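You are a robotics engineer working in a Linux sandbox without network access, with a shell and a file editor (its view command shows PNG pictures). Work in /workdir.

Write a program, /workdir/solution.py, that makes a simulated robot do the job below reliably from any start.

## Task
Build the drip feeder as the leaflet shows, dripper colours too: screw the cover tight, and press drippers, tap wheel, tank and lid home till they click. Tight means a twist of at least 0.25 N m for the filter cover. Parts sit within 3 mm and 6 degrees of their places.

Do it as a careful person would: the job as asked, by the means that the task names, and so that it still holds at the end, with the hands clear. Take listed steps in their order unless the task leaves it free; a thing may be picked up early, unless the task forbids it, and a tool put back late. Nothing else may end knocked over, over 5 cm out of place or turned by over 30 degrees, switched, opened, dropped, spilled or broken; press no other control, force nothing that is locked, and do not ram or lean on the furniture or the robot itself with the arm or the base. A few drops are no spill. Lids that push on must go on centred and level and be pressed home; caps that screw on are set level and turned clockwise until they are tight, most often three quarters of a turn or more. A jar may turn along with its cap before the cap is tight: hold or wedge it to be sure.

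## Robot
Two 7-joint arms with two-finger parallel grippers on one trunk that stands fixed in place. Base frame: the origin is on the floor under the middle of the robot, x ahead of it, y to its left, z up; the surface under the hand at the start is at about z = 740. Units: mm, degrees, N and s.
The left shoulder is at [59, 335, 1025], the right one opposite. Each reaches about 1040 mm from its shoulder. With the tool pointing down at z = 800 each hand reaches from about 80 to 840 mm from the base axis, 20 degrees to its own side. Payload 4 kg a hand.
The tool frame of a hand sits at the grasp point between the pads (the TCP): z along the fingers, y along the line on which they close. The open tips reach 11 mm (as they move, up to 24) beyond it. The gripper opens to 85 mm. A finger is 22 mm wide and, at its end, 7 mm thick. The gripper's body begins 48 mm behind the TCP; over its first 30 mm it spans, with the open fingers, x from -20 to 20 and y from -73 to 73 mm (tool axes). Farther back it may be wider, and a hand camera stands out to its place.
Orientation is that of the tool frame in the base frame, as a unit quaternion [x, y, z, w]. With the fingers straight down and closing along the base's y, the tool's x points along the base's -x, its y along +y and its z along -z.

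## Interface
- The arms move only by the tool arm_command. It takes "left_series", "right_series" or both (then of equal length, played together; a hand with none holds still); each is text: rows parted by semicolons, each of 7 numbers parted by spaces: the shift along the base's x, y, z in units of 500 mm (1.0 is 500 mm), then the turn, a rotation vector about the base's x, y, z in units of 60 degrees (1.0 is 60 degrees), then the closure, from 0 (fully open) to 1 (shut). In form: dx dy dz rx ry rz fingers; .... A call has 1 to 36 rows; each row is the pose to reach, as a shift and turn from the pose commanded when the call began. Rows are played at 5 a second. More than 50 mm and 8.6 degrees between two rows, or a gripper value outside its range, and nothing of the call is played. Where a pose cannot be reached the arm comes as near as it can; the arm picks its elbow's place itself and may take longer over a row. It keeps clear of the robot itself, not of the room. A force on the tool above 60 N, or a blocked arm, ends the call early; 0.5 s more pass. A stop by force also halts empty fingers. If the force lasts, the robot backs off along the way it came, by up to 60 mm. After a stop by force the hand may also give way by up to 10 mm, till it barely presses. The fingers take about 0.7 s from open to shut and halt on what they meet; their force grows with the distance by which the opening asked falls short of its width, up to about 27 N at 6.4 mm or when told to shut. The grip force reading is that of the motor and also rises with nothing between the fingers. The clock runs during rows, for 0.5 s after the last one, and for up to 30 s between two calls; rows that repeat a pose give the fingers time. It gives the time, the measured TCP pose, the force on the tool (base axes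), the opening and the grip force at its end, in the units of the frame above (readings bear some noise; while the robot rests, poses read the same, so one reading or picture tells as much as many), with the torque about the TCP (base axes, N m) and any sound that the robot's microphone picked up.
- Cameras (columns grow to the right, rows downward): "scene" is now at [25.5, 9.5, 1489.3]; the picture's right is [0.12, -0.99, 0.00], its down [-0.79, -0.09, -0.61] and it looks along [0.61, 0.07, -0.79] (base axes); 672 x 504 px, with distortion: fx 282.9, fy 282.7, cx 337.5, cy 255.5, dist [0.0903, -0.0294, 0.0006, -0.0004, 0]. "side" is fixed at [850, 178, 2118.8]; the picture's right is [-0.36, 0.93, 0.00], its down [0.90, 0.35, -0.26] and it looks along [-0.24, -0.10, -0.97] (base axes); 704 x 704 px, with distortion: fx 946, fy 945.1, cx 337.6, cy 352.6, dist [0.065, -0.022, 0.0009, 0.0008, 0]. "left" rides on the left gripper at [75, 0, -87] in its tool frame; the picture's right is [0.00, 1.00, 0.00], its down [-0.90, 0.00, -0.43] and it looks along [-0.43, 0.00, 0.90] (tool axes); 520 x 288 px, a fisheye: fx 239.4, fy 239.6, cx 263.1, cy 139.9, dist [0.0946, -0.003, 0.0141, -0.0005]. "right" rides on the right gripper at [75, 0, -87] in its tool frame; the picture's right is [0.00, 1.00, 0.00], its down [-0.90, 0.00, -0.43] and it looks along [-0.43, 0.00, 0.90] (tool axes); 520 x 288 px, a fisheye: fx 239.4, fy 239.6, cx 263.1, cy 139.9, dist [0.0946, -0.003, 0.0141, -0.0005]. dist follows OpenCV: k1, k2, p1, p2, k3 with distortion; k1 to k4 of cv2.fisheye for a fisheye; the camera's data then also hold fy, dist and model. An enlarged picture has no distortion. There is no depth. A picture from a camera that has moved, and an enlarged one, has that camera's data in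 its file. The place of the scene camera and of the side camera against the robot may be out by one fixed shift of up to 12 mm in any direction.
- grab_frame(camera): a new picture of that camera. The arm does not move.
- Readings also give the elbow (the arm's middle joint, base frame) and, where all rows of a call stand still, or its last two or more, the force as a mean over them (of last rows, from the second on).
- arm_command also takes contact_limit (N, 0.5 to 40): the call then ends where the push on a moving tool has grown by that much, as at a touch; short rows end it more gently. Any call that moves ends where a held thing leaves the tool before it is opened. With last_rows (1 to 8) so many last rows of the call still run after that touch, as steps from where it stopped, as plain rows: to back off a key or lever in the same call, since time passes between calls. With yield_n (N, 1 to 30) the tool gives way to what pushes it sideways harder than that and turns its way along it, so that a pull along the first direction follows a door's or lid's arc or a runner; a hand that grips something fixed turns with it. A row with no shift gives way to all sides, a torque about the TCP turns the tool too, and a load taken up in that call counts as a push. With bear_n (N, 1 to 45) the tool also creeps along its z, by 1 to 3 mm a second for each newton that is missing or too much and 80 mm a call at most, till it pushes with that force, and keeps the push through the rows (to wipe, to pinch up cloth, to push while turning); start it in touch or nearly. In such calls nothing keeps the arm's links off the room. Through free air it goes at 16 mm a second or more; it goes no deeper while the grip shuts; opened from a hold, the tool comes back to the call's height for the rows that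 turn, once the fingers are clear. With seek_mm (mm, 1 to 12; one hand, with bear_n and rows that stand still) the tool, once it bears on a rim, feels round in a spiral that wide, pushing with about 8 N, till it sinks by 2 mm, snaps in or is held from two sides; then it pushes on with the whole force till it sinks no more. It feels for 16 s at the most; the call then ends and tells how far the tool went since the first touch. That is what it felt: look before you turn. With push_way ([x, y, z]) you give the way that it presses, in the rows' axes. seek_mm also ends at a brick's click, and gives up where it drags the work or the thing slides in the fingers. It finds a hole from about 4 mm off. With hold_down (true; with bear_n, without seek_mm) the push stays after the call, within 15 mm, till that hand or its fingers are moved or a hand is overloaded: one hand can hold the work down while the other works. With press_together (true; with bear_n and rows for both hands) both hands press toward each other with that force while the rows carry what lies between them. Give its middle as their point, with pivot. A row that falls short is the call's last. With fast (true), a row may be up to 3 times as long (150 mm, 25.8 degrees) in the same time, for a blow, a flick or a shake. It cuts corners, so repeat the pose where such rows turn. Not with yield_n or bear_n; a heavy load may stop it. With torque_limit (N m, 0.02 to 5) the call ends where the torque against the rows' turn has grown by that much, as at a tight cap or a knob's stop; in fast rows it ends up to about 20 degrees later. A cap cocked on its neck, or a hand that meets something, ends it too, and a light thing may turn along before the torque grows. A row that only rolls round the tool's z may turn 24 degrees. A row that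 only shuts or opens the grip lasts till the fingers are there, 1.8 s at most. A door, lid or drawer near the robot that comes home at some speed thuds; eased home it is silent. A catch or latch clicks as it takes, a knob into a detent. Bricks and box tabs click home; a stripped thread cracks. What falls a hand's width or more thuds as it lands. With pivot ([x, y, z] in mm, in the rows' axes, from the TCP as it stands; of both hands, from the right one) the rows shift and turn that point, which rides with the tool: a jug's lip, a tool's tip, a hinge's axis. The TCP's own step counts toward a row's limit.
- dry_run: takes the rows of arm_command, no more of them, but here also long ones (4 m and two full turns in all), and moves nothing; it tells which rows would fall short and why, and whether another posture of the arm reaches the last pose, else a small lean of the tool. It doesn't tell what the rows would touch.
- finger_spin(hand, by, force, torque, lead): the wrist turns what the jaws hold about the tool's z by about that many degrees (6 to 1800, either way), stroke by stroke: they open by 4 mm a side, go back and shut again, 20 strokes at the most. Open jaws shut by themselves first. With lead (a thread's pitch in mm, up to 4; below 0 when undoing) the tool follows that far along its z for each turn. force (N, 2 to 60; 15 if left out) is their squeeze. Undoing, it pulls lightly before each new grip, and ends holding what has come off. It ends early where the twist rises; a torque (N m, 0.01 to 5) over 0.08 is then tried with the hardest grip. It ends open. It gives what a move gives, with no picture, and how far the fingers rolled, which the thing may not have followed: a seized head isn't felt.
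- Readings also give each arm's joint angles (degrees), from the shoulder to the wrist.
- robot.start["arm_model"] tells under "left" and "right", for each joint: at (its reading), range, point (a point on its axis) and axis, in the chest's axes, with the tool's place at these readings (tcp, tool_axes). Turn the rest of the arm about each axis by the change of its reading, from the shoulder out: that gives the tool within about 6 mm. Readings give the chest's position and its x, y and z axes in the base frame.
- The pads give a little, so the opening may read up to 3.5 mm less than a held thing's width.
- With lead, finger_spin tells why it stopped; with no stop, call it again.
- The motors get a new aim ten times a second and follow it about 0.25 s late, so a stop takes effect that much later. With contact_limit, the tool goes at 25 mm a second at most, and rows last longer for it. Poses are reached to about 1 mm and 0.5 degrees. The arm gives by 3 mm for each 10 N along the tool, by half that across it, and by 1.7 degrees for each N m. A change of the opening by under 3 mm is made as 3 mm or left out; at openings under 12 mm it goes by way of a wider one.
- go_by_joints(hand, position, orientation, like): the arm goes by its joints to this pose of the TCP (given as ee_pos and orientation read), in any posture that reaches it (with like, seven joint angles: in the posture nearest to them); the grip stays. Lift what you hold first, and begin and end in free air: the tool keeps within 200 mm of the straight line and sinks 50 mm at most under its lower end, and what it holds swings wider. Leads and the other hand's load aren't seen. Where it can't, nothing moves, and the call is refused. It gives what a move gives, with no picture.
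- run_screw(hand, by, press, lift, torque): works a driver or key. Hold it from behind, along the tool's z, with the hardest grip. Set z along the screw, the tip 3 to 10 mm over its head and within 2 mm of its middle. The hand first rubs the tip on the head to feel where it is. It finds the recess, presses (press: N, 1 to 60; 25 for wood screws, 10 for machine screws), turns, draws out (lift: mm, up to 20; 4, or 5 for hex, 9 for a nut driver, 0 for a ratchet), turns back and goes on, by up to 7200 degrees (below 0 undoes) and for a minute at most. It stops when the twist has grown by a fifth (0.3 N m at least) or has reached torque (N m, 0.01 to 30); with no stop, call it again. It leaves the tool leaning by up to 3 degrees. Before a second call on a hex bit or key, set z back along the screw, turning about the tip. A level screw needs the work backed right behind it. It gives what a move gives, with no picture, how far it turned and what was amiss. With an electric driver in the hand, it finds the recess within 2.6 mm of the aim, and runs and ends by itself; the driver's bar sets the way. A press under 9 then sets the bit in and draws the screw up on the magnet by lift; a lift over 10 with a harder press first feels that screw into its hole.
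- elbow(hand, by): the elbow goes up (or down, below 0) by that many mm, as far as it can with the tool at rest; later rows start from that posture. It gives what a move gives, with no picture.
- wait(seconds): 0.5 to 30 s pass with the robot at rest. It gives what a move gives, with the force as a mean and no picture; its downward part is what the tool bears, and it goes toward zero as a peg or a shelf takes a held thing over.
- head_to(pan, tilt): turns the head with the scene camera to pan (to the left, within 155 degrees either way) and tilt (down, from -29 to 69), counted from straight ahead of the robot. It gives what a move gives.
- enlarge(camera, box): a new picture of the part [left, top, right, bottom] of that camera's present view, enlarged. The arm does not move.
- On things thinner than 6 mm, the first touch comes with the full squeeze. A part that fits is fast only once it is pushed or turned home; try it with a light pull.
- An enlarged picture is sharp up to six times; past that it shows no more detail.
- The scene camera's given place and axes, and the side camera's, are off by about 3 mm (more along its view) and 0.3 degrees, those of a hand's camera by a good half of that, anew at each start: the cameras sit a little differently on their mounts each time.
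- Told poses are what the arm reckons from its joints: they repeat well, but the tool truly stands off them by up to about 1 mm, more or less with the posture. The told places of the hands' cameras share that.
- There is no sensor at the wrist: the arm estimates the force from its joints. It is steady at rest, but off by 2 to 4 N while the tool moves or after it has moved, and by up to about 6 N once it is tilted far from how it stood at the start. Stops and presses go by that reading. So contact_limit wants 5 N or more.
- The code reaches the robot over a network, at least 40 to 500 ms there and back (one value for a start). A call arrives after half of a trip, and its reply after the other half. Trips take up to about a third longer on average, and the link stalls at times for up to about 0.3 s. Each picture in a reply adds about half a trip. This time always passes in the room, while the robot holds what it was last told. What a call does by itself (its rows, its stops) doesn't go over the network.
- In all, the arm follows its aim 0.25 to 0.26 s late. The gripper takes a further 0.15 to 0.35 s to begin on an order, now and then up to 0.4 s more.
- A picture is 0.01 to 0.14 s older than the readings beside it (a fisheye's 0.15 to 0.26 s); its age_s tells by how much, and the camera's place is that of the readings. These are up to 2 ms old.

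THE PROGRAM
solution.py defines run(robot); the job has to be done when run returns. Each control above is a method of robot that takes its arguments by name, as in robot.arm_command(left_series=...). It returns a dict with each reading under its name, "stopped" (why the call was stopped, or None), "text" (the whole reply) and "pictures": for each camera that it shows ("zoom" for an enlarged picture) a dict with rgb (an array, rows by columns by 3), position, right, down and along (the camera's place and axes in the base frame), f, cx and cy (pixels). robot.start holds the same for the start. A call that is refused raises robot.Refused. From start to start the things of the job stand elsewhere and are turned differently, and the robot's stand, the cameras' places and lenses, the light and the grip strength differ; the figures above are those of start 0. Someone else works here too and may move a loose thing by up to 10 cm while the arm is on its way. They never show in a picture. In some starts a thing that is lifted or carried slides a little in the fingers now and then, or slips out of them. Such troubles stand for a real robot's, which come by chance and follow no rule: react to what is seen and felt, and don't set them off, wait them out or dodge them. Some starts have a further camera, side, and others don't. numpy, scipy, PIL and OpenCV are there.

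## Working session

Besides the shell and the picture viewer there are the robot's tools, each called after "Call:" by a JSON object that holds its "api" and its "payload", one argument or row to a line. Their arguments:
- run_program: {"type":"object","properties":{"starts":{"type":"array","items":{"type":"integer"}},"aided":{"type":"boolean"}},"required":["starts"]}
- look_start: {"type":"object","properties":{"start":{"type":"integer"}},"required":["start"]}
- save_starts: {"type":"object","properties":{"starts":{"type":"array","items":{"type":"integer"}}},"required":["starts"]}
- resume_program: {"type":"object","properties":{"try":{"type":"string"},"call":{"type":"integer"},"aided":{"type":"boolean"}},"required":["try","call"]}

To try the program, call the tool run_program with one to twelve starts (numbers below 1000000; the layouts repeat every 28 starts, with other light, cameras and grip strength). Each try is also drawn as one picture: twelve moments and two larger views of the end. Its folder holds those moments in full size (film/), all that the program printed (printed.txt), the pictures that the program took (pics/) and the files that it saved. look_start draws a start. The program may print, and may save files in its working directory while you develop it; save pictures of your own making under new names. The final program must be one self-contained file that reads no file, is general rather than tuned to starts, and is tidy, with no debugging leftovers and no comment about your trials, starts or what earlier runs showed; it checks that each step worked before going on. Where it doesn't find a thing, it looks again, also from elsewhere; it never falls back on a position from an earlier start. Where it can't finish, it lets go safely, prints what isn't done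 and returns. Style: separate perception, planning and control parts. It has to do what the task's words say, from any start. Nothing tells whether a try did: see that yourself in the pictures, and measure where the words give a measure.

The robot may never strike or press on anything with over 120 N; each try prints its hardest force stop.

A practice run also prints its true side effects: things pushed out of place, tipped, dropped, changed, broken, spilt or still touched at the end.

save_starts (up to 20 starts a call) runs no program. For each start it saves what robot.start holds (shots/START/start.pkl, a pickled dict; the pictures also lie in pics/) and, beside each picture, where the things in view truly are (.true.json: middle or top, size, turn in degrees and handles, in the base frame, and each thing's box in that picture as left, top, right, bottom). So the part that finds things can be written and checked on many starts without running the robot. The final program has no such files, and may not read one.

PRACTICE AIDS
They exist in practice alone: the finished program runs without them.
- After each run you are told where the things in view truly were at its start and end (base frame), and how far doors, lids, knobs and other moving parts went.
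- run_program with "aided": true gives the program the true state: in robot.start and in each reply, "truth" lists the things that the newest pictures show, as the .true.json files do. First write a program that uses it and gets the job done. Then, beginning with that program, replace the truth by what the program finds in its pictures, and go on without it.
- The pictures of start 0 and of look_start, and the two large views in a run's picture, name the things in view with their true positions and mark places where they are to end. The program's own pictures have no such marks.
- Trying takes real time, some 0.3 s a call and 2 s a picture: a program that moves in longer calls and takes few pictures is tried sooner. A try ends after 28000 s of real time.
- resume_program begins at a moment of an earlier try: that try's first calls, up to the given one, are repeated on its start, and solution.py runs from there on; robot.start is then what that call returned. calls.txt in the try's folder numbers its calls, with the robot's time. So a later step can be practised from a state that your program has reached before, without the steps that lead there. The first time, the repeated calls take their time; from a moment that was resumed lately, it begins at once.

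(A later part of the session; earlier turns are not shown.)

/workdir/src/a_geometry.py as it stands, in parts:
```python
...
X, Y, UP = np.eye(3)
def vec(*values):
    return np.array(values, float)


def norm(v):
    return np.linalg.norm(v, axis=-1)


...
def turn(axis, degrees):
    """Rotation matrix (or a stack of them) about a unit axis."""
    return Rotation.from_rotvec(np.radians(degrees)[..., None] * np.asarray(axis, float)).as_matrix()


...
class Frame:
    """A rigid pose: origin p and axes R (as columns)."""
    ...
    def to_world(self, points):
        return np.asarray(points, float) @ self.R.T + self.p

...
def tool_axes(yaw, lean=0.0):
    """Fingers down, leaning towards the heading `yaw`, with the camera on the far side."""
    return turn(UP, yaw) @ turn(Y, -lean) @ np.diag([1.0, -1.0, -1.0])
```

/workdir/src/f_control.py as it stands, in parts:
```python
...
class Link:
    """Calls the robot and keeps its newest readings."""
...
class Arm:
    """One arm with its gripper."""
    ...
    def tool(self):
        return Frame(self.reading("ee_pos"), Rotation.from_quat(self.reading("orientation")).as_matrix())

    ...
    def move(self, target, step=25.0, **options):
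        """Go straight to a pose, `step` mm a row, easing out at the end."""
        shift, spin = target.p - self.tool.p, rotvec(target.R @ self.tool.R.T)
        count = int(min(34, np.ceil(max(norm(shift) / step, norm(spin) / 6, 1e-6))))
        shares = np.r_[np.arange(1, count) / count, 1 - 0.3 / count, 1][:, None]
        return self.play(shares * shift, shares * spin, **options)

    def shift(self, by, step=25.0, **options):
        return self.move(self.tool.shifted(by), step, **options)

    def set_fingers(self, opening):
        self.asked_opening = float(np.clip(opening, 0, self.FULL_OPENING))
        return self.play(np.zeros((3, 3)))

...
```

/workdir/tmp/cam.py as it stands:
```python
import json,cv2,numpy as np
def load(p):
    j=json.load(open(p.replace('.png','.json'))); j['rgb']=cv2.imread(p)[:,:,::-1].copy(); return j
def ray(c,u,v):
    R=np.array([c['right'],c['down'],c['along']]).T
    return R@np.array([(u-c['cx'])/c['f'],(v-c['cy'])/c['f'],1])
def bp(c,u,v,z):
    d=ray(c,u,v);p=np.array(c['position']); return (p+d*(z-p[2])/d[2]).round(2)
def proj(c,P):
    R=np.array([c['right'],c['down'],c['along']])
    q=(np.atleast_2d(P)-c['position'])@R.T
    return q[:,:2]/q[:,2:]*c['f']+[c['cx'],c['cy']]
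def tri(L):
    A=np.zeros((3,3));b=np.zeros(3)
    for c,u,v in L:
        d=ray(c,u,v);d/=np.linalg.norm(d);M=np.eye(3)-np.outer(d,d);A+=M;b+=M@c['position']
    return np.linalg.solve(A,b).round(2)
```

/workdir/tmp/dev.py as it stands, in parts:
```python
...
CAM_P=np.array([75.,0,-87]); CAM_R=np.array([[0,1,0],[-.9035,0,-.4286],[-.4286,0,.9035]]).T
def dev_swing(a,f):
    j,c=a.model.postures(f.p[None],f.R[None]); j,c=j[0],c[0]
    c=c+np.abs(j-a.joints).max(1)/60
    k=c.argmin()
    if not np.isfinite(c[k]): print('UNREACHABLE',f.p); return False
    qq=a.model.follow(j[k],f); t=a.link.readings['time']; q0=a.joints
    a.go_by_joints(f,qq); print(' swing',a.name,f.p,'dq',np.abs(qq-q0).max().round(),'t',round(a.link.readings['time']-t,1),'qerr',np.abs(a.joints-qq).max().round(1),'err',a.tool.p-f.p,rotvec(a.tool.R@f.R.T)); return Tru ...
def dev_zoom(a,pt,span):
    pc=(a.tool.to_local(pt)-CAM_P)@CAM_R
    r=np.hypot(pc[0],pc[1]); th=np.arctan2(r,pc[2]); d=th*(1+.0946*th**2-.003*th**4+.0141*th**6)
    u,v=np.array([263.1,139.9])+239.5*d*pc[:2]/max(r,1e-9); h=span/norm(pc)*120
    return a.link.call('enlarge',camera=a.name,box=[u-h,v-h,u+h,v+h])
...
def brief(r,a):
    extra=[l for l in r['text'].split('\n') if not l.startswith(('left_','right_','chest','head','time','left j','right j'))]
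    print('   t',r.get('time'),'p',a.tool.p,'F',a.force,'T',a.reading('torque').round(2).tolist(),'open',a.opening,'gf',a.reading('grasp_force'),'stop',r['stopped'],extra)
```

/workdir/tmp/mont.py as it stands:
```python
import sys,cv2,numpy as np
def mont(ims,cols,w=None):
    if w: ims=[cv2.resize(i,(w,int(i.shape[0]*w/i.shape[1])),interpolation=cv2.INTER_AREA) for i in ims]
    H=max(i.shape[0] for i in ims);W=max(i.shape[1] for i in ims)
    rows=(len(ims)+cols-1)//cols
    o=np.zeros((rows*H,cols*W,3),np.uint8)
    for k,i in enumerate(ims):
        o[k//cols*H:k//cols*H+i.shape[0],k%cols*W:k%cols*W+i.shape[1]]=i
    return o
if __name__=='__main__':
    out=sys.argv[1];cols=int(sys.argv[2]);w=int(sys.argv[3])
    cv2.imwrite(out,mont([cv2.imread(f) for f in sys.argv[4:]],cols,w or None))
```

```bash
cd /workdir; d=$(ls -d runs/* | tail -1); grep -v '^\.$' $d/printed.txt | cut -c1-220; ls $d/pics | grep zoom.png | tr '\n' ' '; f=($d/pics/*zoom.png); python3 tmp/mont.py tmp/m1.png 3 0 ${f[@]:0:5};  python3 tmp/mont.py tmp/m2.png 3 400 ${f[@]:5:12}
```

```text
 swing right [ 480. -150. 1000.] dq 44.0 t 3.0 qerr 0.5 err [-0.3 -0.5  0. ] [ 0.1 -0.1 -0.1]
Traceback (most recent call last):
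  File "solution.py", line 198, in call
    reply = getattr(self.robot, name)(**arguments)
Refused: it found no way there; nothing moved

The above exception was the direct cause of the following exception:

Traceback (most recent call last):
  File "solution.py", line 294, in run
    f=Frame(S-Y*230-Rc@CAM_P,Rc); dev_swing(Rr,f)
                                  ~~~~~~~~~^^^^^^
  File "solution.py", line 272, in dev_swing
    a.go_by_joints(f,qq); print(' swing',a.name,f.p,'dq',np.abs(qq-q0).max().round(),'t',round(a.link.readings['time']-t,1),'qerr',np.abs(a.joints-qq).max().round(1),'err',a.tool.p-f.p,rotvec(a.tool.R@f.R.T)); return Tru
    ~~~~~~~~~~~~~~^^^^^^
  File "solution.py", line 259, in go_by_joints
    return self.link.call("go_by_joints", hand=self.name, position=target.p.tolist(),
           ~~~~~~~~~~~~~~^^^^^^^^^^^^^^^^^^^^^^^^^^^^^^^^^^^^^^^^^^^^^^^^^^^^^^^^^^^^
  File "solution.py", line 200, in call
    raise Trouble(f"{name} was refused: {refusal}") from refusal
<run_path>.Trouble: go_by_joints was refused: it found no way there; nothing moved[ WARN:0@0.008] global loadsave.cpp:275 findDecoder imread_('runs/006_start0/pics/*zoom.png'): can't open/read file: check file path/integrity
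Traceback (most recent call last):
  File "/workdir/tmp/mont.py", line 12, in <module>
    cv2.imwrite(out,mont([cv2.imread(f) for f in sys.argv[4:]],cols,w or None))
                    ~~~~^^^^^^^^^^^^^^^^^^^^^^^^^^^^^^^^^^^^^^^^^^^^^^^^^^^^^^
  File "/workdir/tmp/mont.py", line 4, in mont
    H=max(i.shape[0] for i in ims);W=max(i.shape[1] for i in ims)
  File "/workdir/tmp/mont.py", line 4, in <genexpr>
    H=max(i.shape[0] for i in ims);W=max(i.shape[1] for i in ims)
          ^^^^^^^
AttributeError: 'NoneType' object has no attribute 'shape'
Traceback (most recent call last):
  File "/workdir/tmp/mont.py", line 12, in <module>
    cv2.imwrite(out,mont([cv2.imread(f) for f in sys.argv[4:]],cols,w or None))
                    ~~~~^^^^^^^^^^^^^^^^^^^^^^^^^^^^^^^^^^^^^^^^^^^^^^^^^^^^^^
  File "/workdir/tmp/mont.py", line 4, in mont
    H=max(i.shape[0] for i in ims);W=max(i.shape[1] for i in ims)
ValueError: max() iterable argument is empty
```

```bash
cd /workdir; sed -i 's/    a.go_by_joints(f,qq); print/    try: a.go_by_joints(f,qq)\n    except Trouble as e: print("REFUSED",f.p,q0,qq); return False\n    print/' tmp/dev.py
cat src/a_geometry.py src/d_kinematics.py src/f_control.py tmp/dev.py > solution.py; cat >> solution.py <<'E'
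def run(robot):
    link=Link(robot); L=Arm(link,'left'); Rr=Arm(link,'right')
    S=vec(480,150,1000)
    Rc=tool_axes(90,90-25.4)@np.diag([-1,-1,1.])
    f=Frame(S-Y*260-Rc@CAM_P,Rc); dev_swing(Rr,f)
    dev_swing(L,Frame(S,tool_axes(90)))
    for w in (85,54,27,0):
        r=L.set_fingers(w); brief(r,L); dev_zoom(Rr,S+UP*40,200)
    dev_swing(L,Frame(S,tool_axes(180))); dev_zoom(Rr,S+UP*50,220)
    for name,w,z,yaw in (('filter screen',30,805,180),('tank lid',16,788,180),('orange seal',32,779,180),('filter cover',24,802,180)):
        c=vec(*[t for t in robot.start['truth'] if t['name']==name][0]['centre']); c[2]=z
        L.set_fingers(w+20)
        dev_swing(L,Frame(c+UP*120,tool_axes(yaw))); g=Frame(c,tool_axes(yaw))
        dev_zoom(L,c-UP*20,100)
        brief(L.move(g),L); print(L.joints); brief(L.set_fingers(0),L); brief(L.shift(UP*120),L)
        dev_swing(L,Frame(S+UP*30,tool_axes(180))); dev_zoom(Rr,S,90)
        dev_swing(L,Frame(S+UP*20+Y*20,tool_axes(-90,50)@turn(UP,-90.))); dev_zoom(Rr,L.tool.to_world([0,0,25]),90)
        dev_swing(L,Frame(c+UP*120,tool_axes(yaw))); L.move(g); L.set_fingers(w+20); L.shift(UP*120)
    print('.\n'*1200)
E
```

```text
(no output)
```

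Call:
{"api": "run_program", "payload": {
  "starts": [0],
  "aided": true
}}

```text
start 0: the program ran to its end; ended at 116 s after 68 calls; force stops 0; side effects: none; picture: runs/007_start0/film.png
truly, at the start (base frame, mm): filter screen middle [505.0, 245.0, 776.0], turned -90.0 degrees; orange seal middle [663.0, 154.0, 756.0], turned -94.0 degrees; filter cover middle [551.0, 433.0, 764.0], turned -61.0 degrees; feed tank middle [756.0, 373.0, 767.0], turned 77.0 degrees; tank lid middle [671.0, 247.0, 763.0], turned 83.0 degrees; tap wheel middle [706.0, -240.0, 757.0], turned -21.0 degrees; red dripper middle [599.0, -170.0, 760.0], turned 17.0 degrees; green dripper middle [519.0, -332.0, 750.0], turned 75.0 degrees; blue dripper middle [536.0, -204.0, 760.0], turned -28.0 degrees; red dripper middle [581.0, -297.0, 750.0], turned -133.0 degrees; blue dripper middle [521.0, -300.0, 750.0], turned -66.0 degrees; green dripper middle [445.0, -302.0, 750.0], turned -76.0 degrees; feeder base middle [557.0, 60.0, 780.0], turned -90.0 degrees; plywood board middle [590.0, 60.0, 755.0], turned -90.0 degrees; straining cloth middle [570.0, -451.0, 760.0], its own corners [[536.0, -395.0, 741.0], [521.0, -495.0, 741.0], [592.0, -530.0, 741.0], [628.0, -355.0, 741.0]], 29% lying open; drip feeder leaflet middle [861.0, 35.0, 873.0], turned -92.0 degrees
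truly, at the end (base frame, mm): filter screen middle [504.0, 245.0, 776.0], turned -90.0 degrees; orange seal middle [662.0, 155.0, 756.0], turned -94.0 degrees; filter cover middle [551.0, 433.0, 764.0], turned -61.0 degrees; feed tank middle [756.0, 373.0, 767.0], turned 77.0 degrees; tank lid middle [671.0, 247.0, 763.0], turned 82.0 degrees; tap wheel middle [706.0, -240.0, 757.0], turned -21.0 degrees; red dripper middle [618.0, -163.0, 761.0], turned 20.0 degrees; green dripper middle [519.0, -332.0, 750.0], turned 75.0 degrees; blue dripper middle [538.0, -205.0, 760.0], turned -30.0 degrees; red dripper middle [581.0, -297.0, 750.0], turned -133.0 degrees; blue dripper middle [521.0, -300.0, 750.0], turned -66.0 degrees; green dripper middle [445.0, -302.0, 750.0], turned -76.0 degrees; feeder base middle [557.0, 60.0, 780.0], turned -90.0 degrees; plywood board middle [590.0, 60.0, 755.0], turned -90.0 degrees; orange t-shirt middle [793.0, 630.0, 770.0], its own corners (two of the hem, then the upper outer ends) [[715.0, 651.0, 742.0], [782.0, 601.0, 744.0], [781.0, 544.0, 741.0], [738.0, 719.0, 741.0]], the middle of its top edge [892.0, 605.0, 749.0], 18% lying open; drip feeder leaflet middle [861.0, 35.0, 873.0], turned -92.0 degrees
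2   8.1]
 swing left [551. 433. 922.] dq 32.0 t 3.9 qerr 0.3 err [ 0.3 -0.5  0.8] [-0.1  0.1  0.2]
.
.
.
.
.
.
.
.
.
.
.
.
.
.
.
.
.
.
.
.
.
.
.
.
.
.
.
.
.
.
.
.
.
.
.
.
.
.
.
.
.
.
.
.
.
.
.
.
.
.
.
.
.
.
.
.
.
.
.
.
.
.
.
.
.
.
.
.
.
.
.
.
.
.
.
.
.
.
.
.
.
.
.
.
.
.
.
.
.
.
.
.
.
.
.
.
.
.
.
.
.
.
.
.
.
.
.
.
.
.
.
.
.
.
.
.
.
.
.
.
.
.
.
.
.
.
.
.
.
.
.
.
.
.
.
.
.
.
.
.
.
.
.
.
.
.
.
.
.
.
.
.
.
.
.
.
.
.
.
.
.
.
.
.
.
.
.
.
.
.
.
.
.
.
.
.
.
.
.
.
.
.
.
.
.
.
.
.
.
.
.
.
.
.
.
.
.
.
.
.
.
.
.
.
.
.
.
.
.
.
.
.
.
.
.
.
.
.
.
.
.
.
.
.
.
.
.
.
.
.
.
.
.
.
.
.
.
.
.
.
.
.
.
.
.
.
.
.
.
.
.
.
.
.
.
.
.
.
.
.
.
.
.
.
.
.
.
.
.
.
.
.
.
.
.
.
.
.
.
.
.
.
.
.
.
.
.
.
.
.
.
.
.
.
.
.
.
.
.
.
.
.
.
.
.
.
.
.
.
.
.
.
.
.
.
.
.
.
.
.
.
.
.
.
.
.
.
.
.
.
.
.
.
.
.
.
.
.
.
.
.
.
.
.
.
.
.
.
.
.
.
.
.
.
.
.
.
.
.
.
.
.
.
.
.
.
.
.
.
.
.
.
.
.
.
.
.
.
.
.
.
.
.
.
.
.
.
.
.
.
.
.
.
.
.
.
.
.
.
.
.
.
.
.
.
.
.
.
.
.
.
.
.
.
.
.
.
.
.
.
.
.
.
.
.
.
.
.
.
.
.
.
.
.
.
.
.
.
.
.
.
.
.
.
.
.
.
.
.
.
.
.
.
.
.
.
.
.
.
.
.
.
.
.
.
.
.
.
.
.
.
.
.
.
.
.
.
.
.
.
.
.
.
.
.
.
.
.
.
.
.
.
.
.
.
.
.
.
.
.
.
.
.
.
.
.
.
.
.
.
.
.
.
.
.
.
.
.
.
.
.
.
.
.
.
.
.
.
.
.
.
.
.
.
.
.
.
.
.
.
.
.
.
.
.
.
.
.
.
.
.
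.
.
.
.
.
.
.
.
.
.
.
.
.
.
.
.
.
.
.
.
.
.
.
.
.
.
.
.
.
.
.
.
.
.
.
.
.
.
.
.
.
.
.
.
.
.
.
.
.
.
.
.
.
.
.
.
.
.
.
.
.
.
.
.
.
.
.
.
.
.
.
.
.
.
.
.
.
.
.
.
.
.
.
.
.
.
.
.
.
.
.
.
.
.
.
.
.
.
.
.
.
.
.
.
.
.
.
.
.
.
.
.
.
.
.
.
.
.
.
.
.
.
.
.
.
.
.
.
.
.
.
.
.
.
.
.
.
.
.
.
.
.
.
.
.
.
.
.
.
.
.
.
.
.
.
.
.
.
.
.
.
.
.
.
.
.
.
.
.
.
.
.
.
.
.
.
.
.
.
.
.
.
.
.
.
.
.
.
.
.
.
.
.
.
.
.
.
.
.
.
.
.
.
.
.
.
.
.
.
.
.
.
.
.
.
.
.
.
.
.
.
.
.
.
.
.
.
.
.
.
.
.
.
.
.
.
.
.
.
.
.
.
.
.
.
.
.
.
.
.
.
.
.
.
.
.
.
.
.
.
.
.
.
.
.
.
.
.
.
.
.
.
.
.
.
.
.
.
.
.
.
.
.
.
.
.
.
.
.
.
.
.
.
.
.
.
.
.
.
.
.
.
.
.
.
.
.
.
.
.
.
.
.
.
.
.
.
.
.
.
.
.
.
.
.
.
.
.
.
.
.
.
.
.
.
.
.
.
.
.
.
.
.
.
.
.
.
.
.
.
.
.
.
.
.
.
.
.
.
.
.
.
.
.
.
.
.
.
.
.
.
.
.
.
.
.
.
.
.
.
.
.
.
.
.
.
.
.
.
.
.
.
.
.
.
.
.
.
.
.
.
.
.
.
.
.
.
.
.
.
.
.
.
.
.
.
.
.
.
.
.
.
.
.
.
.
.
.
.
.
.
.
.
.
.
.
.
.
.
.
.
.
.
.
.
.
.
.
.
.
.
.
.
.
.
.
.
.
.
.
.
.
.
.
.
.
.
.
.
.
.
.
.
.
.
.
.
.
.
.
.
.
.
.
.
.
.
.
.
.
.
.
.
.
.
.
.
.
.
.
.
.
.
.
.
.
.
.
.
.
.
.
.
.
.
.
.
.
.
.
.
.
.
.
.
.
.
.
.
.
.
.
.
.
.
.
.
.
.
.
.
.
.
.
.
.
.
.
.
.
.
.
.
.
.
.
.
.
.
.
.
.
.
.
.
.
.
.
.
.
.
.
.
.
.
.
.
.
.
.
.
.
.
.
.
.
.
.
.
.
.
.
.
.
.
.
.
.
.
.
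.
.
.
.
.
.
.
.
.
.
.
.
.
.
.
.
.
.
.
.
.
.
.
.
.
.
.
.
.
.
.
.
.
.
.
.
.
.
.
.
.
.
.
.
.
.
.
.
.
```

```bash
cd /workdir; d=$(ls -d runs/* | tail -1); grep -v '^\.$' $d/printed.txt | cut -c1-190; ls $d/pics | grep zoom.png | tr '\n' ' '; f=($d/pics/*zoom.png); python3 tmp/mont.py tmp/m1.png 3 0 ${f[@]:0:5};  python3 tmp/mont.py tmp/m2.png 3 400 ${f[@]:5:12}
```

```text
 swing right [ 480.     0.8 1030.4] dq 115.0 t 7.5 qerr 0.3 err [ 0.1 -0.4 -0.3] [-0.   0.1 -0.1]
 swing left [ 480.  150. 1000.] dq 163.0 t 12.5 qerr 0.8 err [ 0.5 -0.3  0. ] [-0.2  0.1  0.3]
   t 21.2 p [ 480.3  149.8 1000. ] F [ 0.   0.3 -0.8] T [0.01, 0.13, 0.01] open 85.2 gf 0.0 stop None []
   t 23.3 p [ 480.3  149.8 1000. ] F [ 0.   0.3 -0.9] T [0.03, 0.14, 0.01] open 54.4 gf 0.1 stop None []
   t 25.4 p [ 480.3  149.8 1000. ] F [ 0.   0.3 -0.9] T [0.02, 0.15, 0.01] open 27.2 gf 0.0 stop None []
   t 27.4 p [ 480.3  149.8 1000. ] F [ 0.   0.3 -1. ] T [0.02, 0.15, 0.0] open 0.0 gf 20.1 stop None []
 swing left [ 480.  150. 1000.] dq 81.0 t 5.2 qerr 1.7 err [ 0.   0.3 -0.1] [0.  0.2 0. ]
 swing left [505. 245. 925.] dq 12.0 t 1.4 qerr 1.0 err [-0.3 -0.1 -0.3] [-0.2  0.2  0. ]
   t 38.1 p [505.2 245.1 804.8] F [-0.2  2.  -0.4] T [-0.08, -0.08, -0.01] open 50.0 gf 0.0 stop None []
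[ -18.5   47.7  -47.1  102.7 -135.   -50.2  -49.9]
   t 39.8 p [505.2 245.1 805.1] F [-0.7  1.6  1.3] T [-0.1, -0.15, -0.01] open 30.0 gf 26.7 stop None []
   t 41.7 p [505.1 244.9 925.9] F [-0.9  1.9 -0.9] T [-0.06, -0.16, 0.11] open 30.0 gf 26.6 stop None []
 swing left [ 480.  150. 1030.] dq 16.0 t 2.4 qerr 1.7 err [-0.4  1.2 -0.2] [ 0.3  0.1 -0.1]
REFUSED [ 480.  170. 1020.] [ -12.2   32.8  -60.5   81.7 -151.4  -82.   -48.2] [-48.1  38.3 -59.6 100.8 -21.5  55.2   8.1]
 swing left [505. 245. 925.] dq 15.0 t 2.9 qerr 1.1 err [ 0.6 -0.5 -0.1] [ 0.1 -0.   0.2]
 swing left [671. 247. 908.] dq 38.0 t 2.7 qerr 1.0 err [ 0.3 -0.9  0.4] [-0.2  0.1  0. ]
   t 59.2 p [671.2 247.3 788. ] F [-2.4  0.1  0.2] T [0.15, -0.27, -0.06] open 36.0 gf 0.2 stop None []
[  -9.2   62.4  -40.3   64.7 -140.6  -65.7  -30.9]
   t 60.8 p [671.2 247.4 788. ] F [-2.1  0.3 -0.2] T [0.06, -0.17, -0.05] open 17.6 gf 26.6 stop None []
   t 62.7 p [671.  247.  908.1] F [-1.1  1.3 -0.8] T [0.01, -0.24, 0.03] open 17.6 gf 27.0 stop None []
 swing left [ 480.  150. 1030.] dq 25.0 t 2.1 qerr 1.1 err [-0.3 -0.7  0.7] [-0.1  0.   0.1]
REFUSED [ 480.  170. 1020.] [ -12.5   33.   -61.1   81.6 -151.2  -82.   -48.6] [-48.1  38.3 -59.6 100.8 -21.5  55.2   8.1]
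 swing left [671. 247. 908.] dq 25.0 t 2.6 qerr 0.5 err [ 0.  -0.4 -0.3] [ 0.1 -0.   0. ]
 swing left [663. 154. 899.] dq 10.0 t 1.3 qerr 1.3 err [ 0.  -0.2 -0.5] [ 0.2 -0.   0. ]
   t 79.5 p [663.3 153.6 779.8] F [ 0.9  1.7 -0.8] T [-0.14, 0.18, -0.04] open 52.4 gf 0.1 stop None []
[   0.    64.5  -40.4   61.2 -140.5  -66.8  -38.2]
   t 81.3 p [663.5 154.4 780.2] F [-0.4  3.  -0.4] T [-0.25, -0.14, -0.06] open 25.2 gf 26.8 stop None []
   t 83.9 p [662.7 154.7 899.6] F [-1.4  1.5 -1.3] T [-0.06, -0.22, -0.03] open 25.2 gf 27.1 stop None []
 swing left [ 480.  150. 1030.] dq 28.0 t 2.1 qerr 1.4 err [-0.4  0.3 -0.2] [0.1 0.1 0. ]
REFUSED [ 480.  170. 1020.] [ -12.3   33.   -60.8   81.7 -151.3  -82.   -48.5] [-48.1  38.3 -59.6 100.8 -21.5  55.2   8.1]
 swing left [663. 154. 899.] dq 28.0 t 2.8 qerr 0.9 err [ 0.4  0.5 -0.9] [ 0.1 -0.   0. ]
 swing left [551. 433. 922.] dq 41.0 t 2.9 qerr 1.1 err [0.  0.6 0. ] [ 0.1 -0.  -0.1]
   t 100.9 p [551.1 432.6 801.4] F [-1.5 -0.4  0. ] T [0.15, -0.17, -0.07] open 44.4 gf 0.1 stop None []
[ -37.3   51.3  -44.3   92.5 -137.7  -54.3  -22. ]
   t 102.5 p [551.1 432.6 801.7] F [-1.3  0.6 -0.3] T [0.14, -0.26, -0.08] open 26.0 gf 26.9 stop None []
   t 104.3 p [551.1 433.2 922.3] F [-0.4  1.9 -0.7] T [0.0, -0.03, -0.01] open 26.0 gf 26.6 stop None []
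 swing left [ 480.  150. 1030.] dq 34.0 t 2.5 qerr 1.3 err [-0.3 -0.1  0. ] [-0.1  0.   0.2]
REFUSED [ 480.  170. 1020.] [ -12.5   32.9  -60.9   81.8 -151.4  -81.8  -48.6] [-48.1  38.3 -59.6 100.8 -21.5  55.2   8.1]
 swing left [551. 433. 922.] dq 32.0 t 3.9 qerr 0.3 err [ 0.3 -0.5  0.8] [-0.1  0.1  0.2]

006_zoom.png 008_zoom.png 011_zoom.png 013_zoom.png 016_zoom.png 019_zoom.png 026_zoom.png 028_zoom.png 037_zoom.png 043_zoom.png 045_zoom.png 054_zoom.png 060_zoom.png 063_zoom.png 072_zoom.png 078_zoom.png 080_zoom.png 
```

View /workdir/tmp/m1.png

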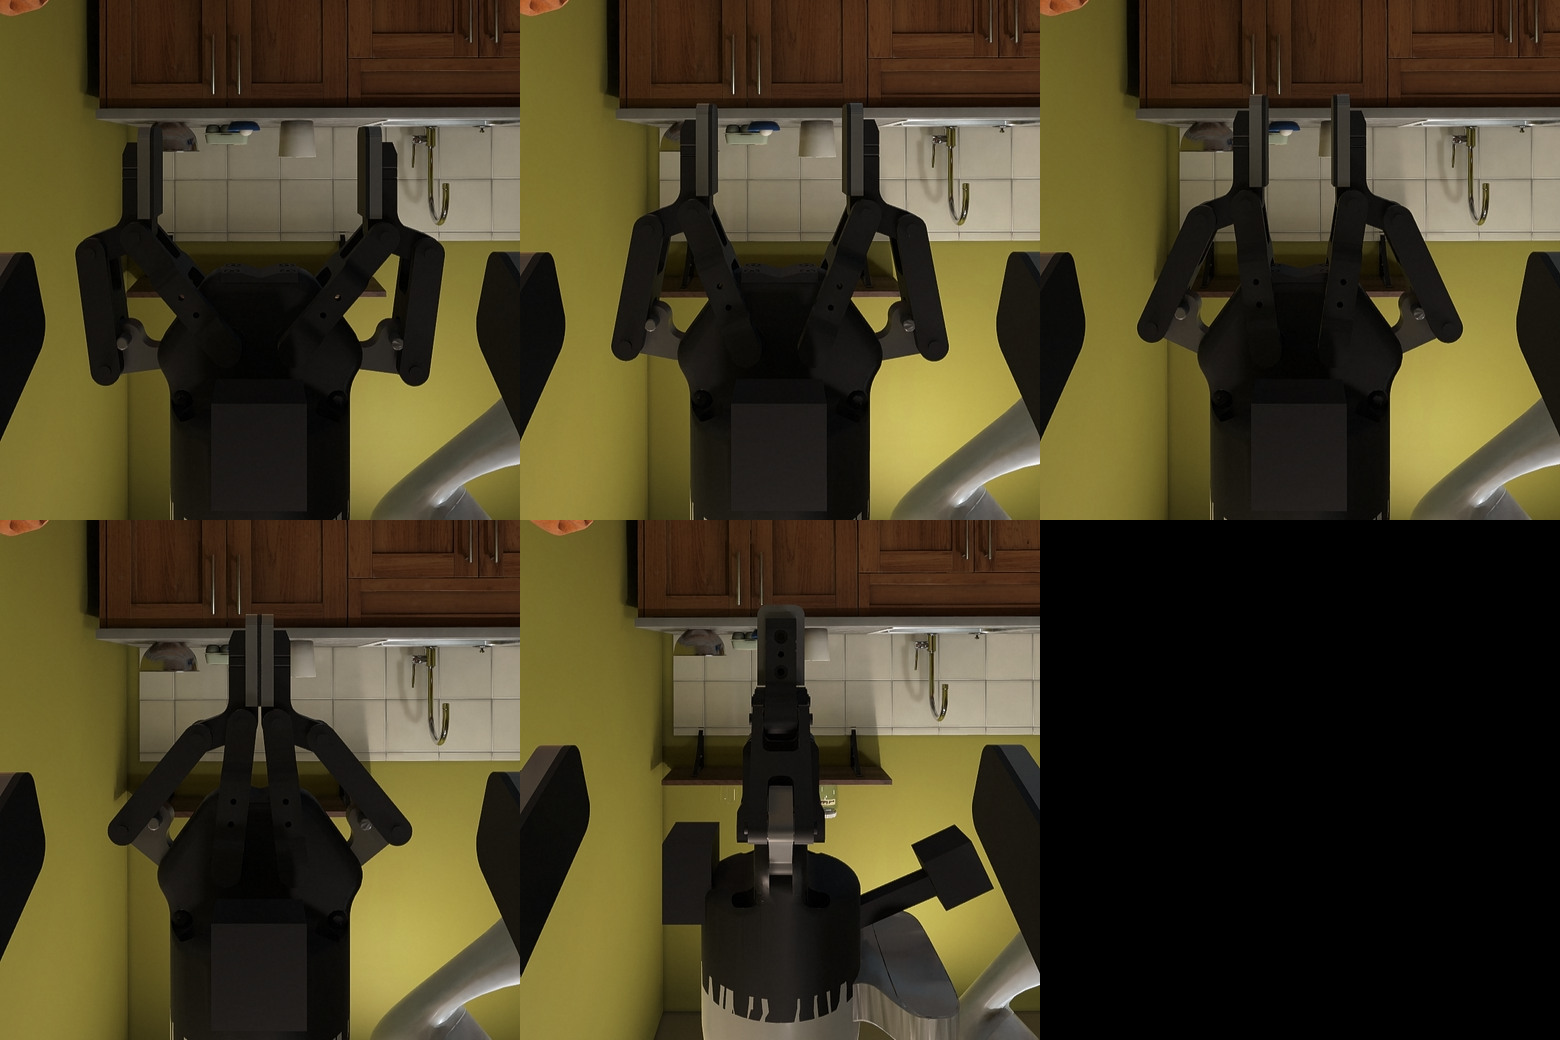

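View /workdir/tmp/m2.png

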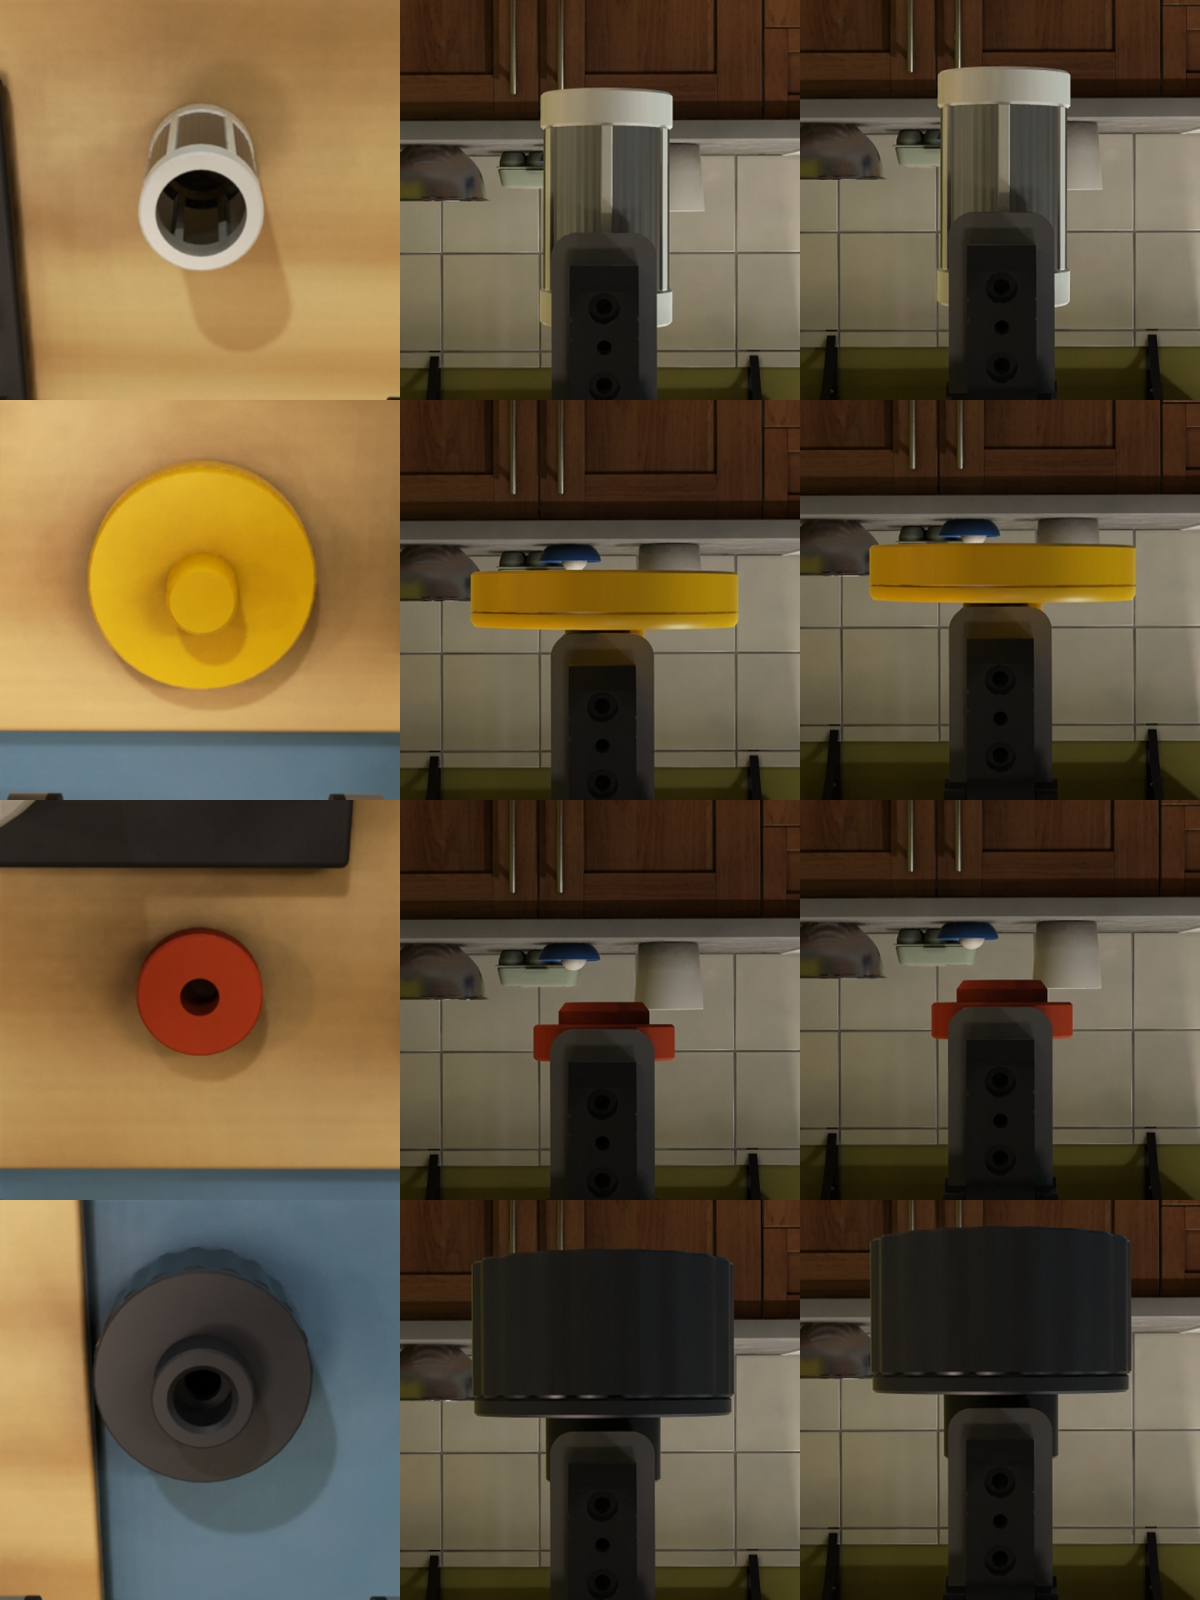

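```bash
cd /workdir
cat > tmp/rect.py <<'E'
import sys; sys.path.insert(0,'tmp')
from cam import *
def rect(c,o,e1,e2,w,h,s,grid=10):
    u,v=np.meshgrid(np.arange(-w*s,w*s)/s,np.arange(h[1]*s,h[0]*s,-1)/s)
    P=o+u[...,None]*e1+v[...,None]*e2
    px=proj(c,P.reshape(-1,3)).reshape(*u.shape,2).astype(np.float32)
    im=cv2.remap(c['rgb'],px[...,0],px[...,1],cv2.INTER_CUBIC)
    im=(255*(im/255.)**0.6).astype(np.uint8)[:,:,::-1].copy()
    for x in range(-int(w//grid)*grid,w,grid):
        cv2.line(im,(int((x+w)*s),0),(int((x+w)*s),im.shape[0]),(0,255,255) if x==0 else (90,160,160),1)
    for y in range(int(h[0]//grid)*grid,h[1],grid):
        cv2.line(im,(0,int((h[1]-y)*s)),(im.shape[1],int((h[1]-y)*s)),(90,160,160),1); cv2.putText(im,str(y),(0,int((h[1]-y)*s)),0,.4,(0,255,255))
    return im
if __name__=='__main__':
    from mont import mont
    d='runs/007_start0/pics/'; o=np.array([480.3,149.8,1000]);X,Y,Z=np.eye(3)
    ims=[rect(load(d+f'{n:03d}_zoom.png'),o,X,Z,w,(-30,135),3) for n,w in ((6,80),(11,80),(16,110))]
    cv2.imwrite('tmp/m1.png',np.hstack(ims))
E
python3 tmp/rect.py
```

```text
(no output)
```

View /workdir/tmp/m1.png

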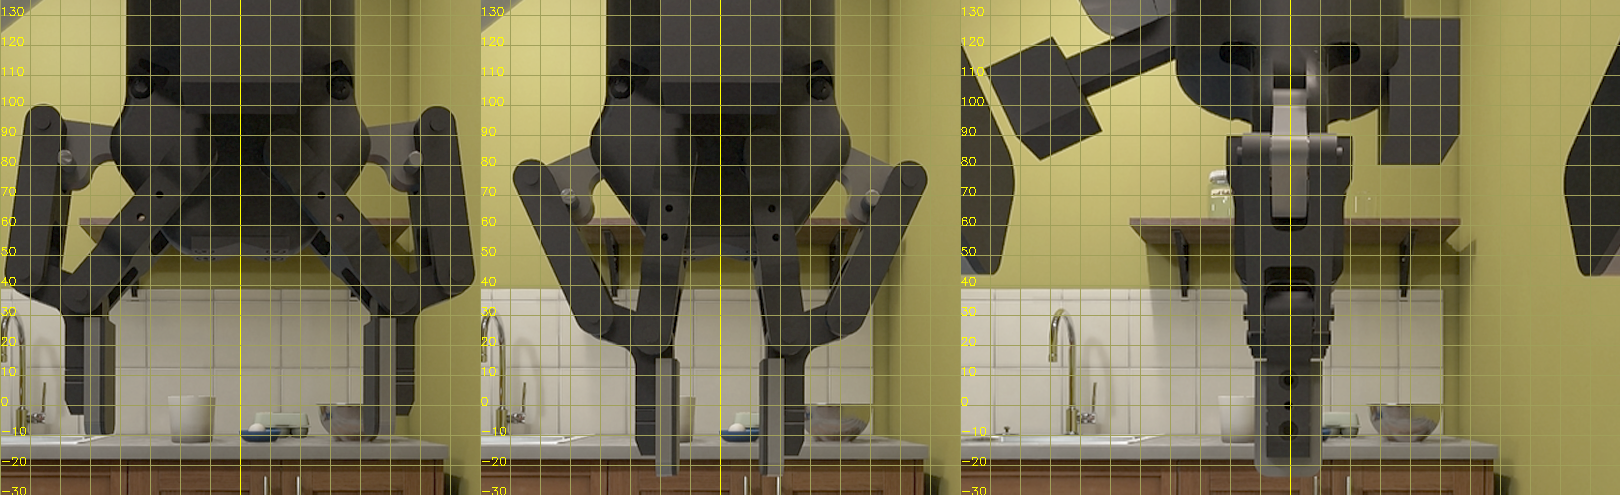

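```bash
cd /workdir; cat > tmp/t3.py <<'E'
import sys; sys.path.insert(0,'tmp')
from cam import *
d='runs/007_start0/pics/'
# rows/cols read from the side views (400 px montage scale -> 520)
for n,pts,y in ((26,[(541,92),(673,92),(541,127),(541,291),(541,325),(545,200),(667,200)],150.),(43,[(471,573),(739,573),(471,614),(471,628),(566,634),(644,634)],150.),(60,[(534,1025),(675,1025),(534,1060),(559,1023),(649,1023),(563,1003),(645,1003),(559,1010)],150.),(78,[(473,1262),(734,1262),(473,1398),(476,1414),(732,1414),(548,1420),(660,1420),(548,1478)],150.)):
    c=load(d+f'{n:03d}_zoom.png'); out=[]
    for u,v in pts:
        r=ray(c,(u%400)*1.3,(v%400)*1.3); p=np.array(c['position']); P=p+r*(y-p[1])/r[1]; out.append((round(P[0]-480,1),round(P[2]-1030,1)))
    print(n,[(float(a),float(b)) for a,b in out])
s=load('runs/003_start0/pics/011_zoom.png')
for n,u,v,z in [('rimA',243,480,767),('rimB',190,567,767),('shA',405,586,767),('shB',353,673,767),('tip',410,650,767),('spA',397,629,767),('spB',384,652,767),('blk',282,328,770),('blk',372,361,770),('blk',342,454,770),('blk',251,421,770),('hole',311,389,770),('bd',520,97,750),('bd',376,538,750)]:
    print(n,bp(s,u,v,z)-[590,60,0])
c=load('runs/005_start0/pics/037_zoom.png')
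for n,u1,u2,v,z in (('cover top',90,446,242,777),('neck',182,351,241,789),('bore',207,327,241,789),('bore2',218,315,241,787),('hole',237,297,241,775)): print(n,bp(c,u2,v,z)[1]-bp(c,u1,v,z)[1])
c=load('runs/005_start0/pics/031_zoom.png')
for n,u1,u2,v,z in (('screen',126,401,232,802),('bore',163,364,232,802),('low',182,345,232,750)): print(n,bp(c,u2,v,z)[1]-bp(c,u1,v,z)[1])
s=load('runs/003_start0/pics/009_zoom.png')
for n,u1,u2,v,z in (('bowl',360,484,434,810),('bore',371,473,434,810),('spigot',404,435,446,766),('floorring',396,443,450,762),('tap',165,217,354,790),('hole',161,182,167,786),('seal',430,503,646,763),('sealhole',455,478,646,763)): print(n,np.linalg.norm(bp(s,u2,v,z)-bp(s,u1,v,z)))
E
python3 tmp/t3.py
```

```text
26 [(13.3, -54.2), (-16.9, -54.1), (13.3, -46.2), (13.5, -8.7), (13.5, -0.9), (12.5, -29.5), (-15.4, -29.4)]
43 [(29.3, -35.7), (-32.0, -35.5), (29.3, -26.4), (29.3, -23.2), (7.6, -21.7), (-10.2, -21.7)]
60 [(14.9, -23.5), (-17.4, -23.4), (14.9, -15.5), (9.2, -23.9), (-11.4, -23.9), (8.2, -28.5), (-10.5, -28.5), (9.1, -26.9)]
78 [(28.8, -61.0), (-30.9, -60.8), (28.9, -29.9), (28.2, -26.3), (-30.3, -26.1), (11.8, -24.8), (-13.9, -24.7), (11.8, -11.6)]
rimA [137.04 264.4  767.  ]
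rimB [189.6  253.23 767.  ]
shA [157.42 361.91 767.  ]
shB [209.05 350.49 767.  ]
tip [187.23 374.57 767.  ]
spA [179.67 364.89 767.  ]
spB [193.15 362.22 767.  ]
blk [ 53.97 257.11 770.  ]
blk [ 52.97 307.94 770.  ]
blk [105.31 308.69 770.  ]
blk [106.67 257.85 770.  ]
hole [ 79.   282.23 770.  ]
bd [-119.48  341.37  750.  ]
bd [138.17 342.67 750.  ]
cover top 56.79000000000002
neck 25.370000000000005
bore 18.019999999999982
bore2 14.720000000000027
hole 9.669999999999959
screen 30.089999999999975
bore 22.0
low 22.77000000000001
bowl 51.971854883196166
bore 42.75740988413588
spigot 13.422447615841154
floorring 20.395433312386352
tap 22.27654596206512
hole 9.160594958844115
seal 31.149268049185363
sealhole 9.816109208846406
```

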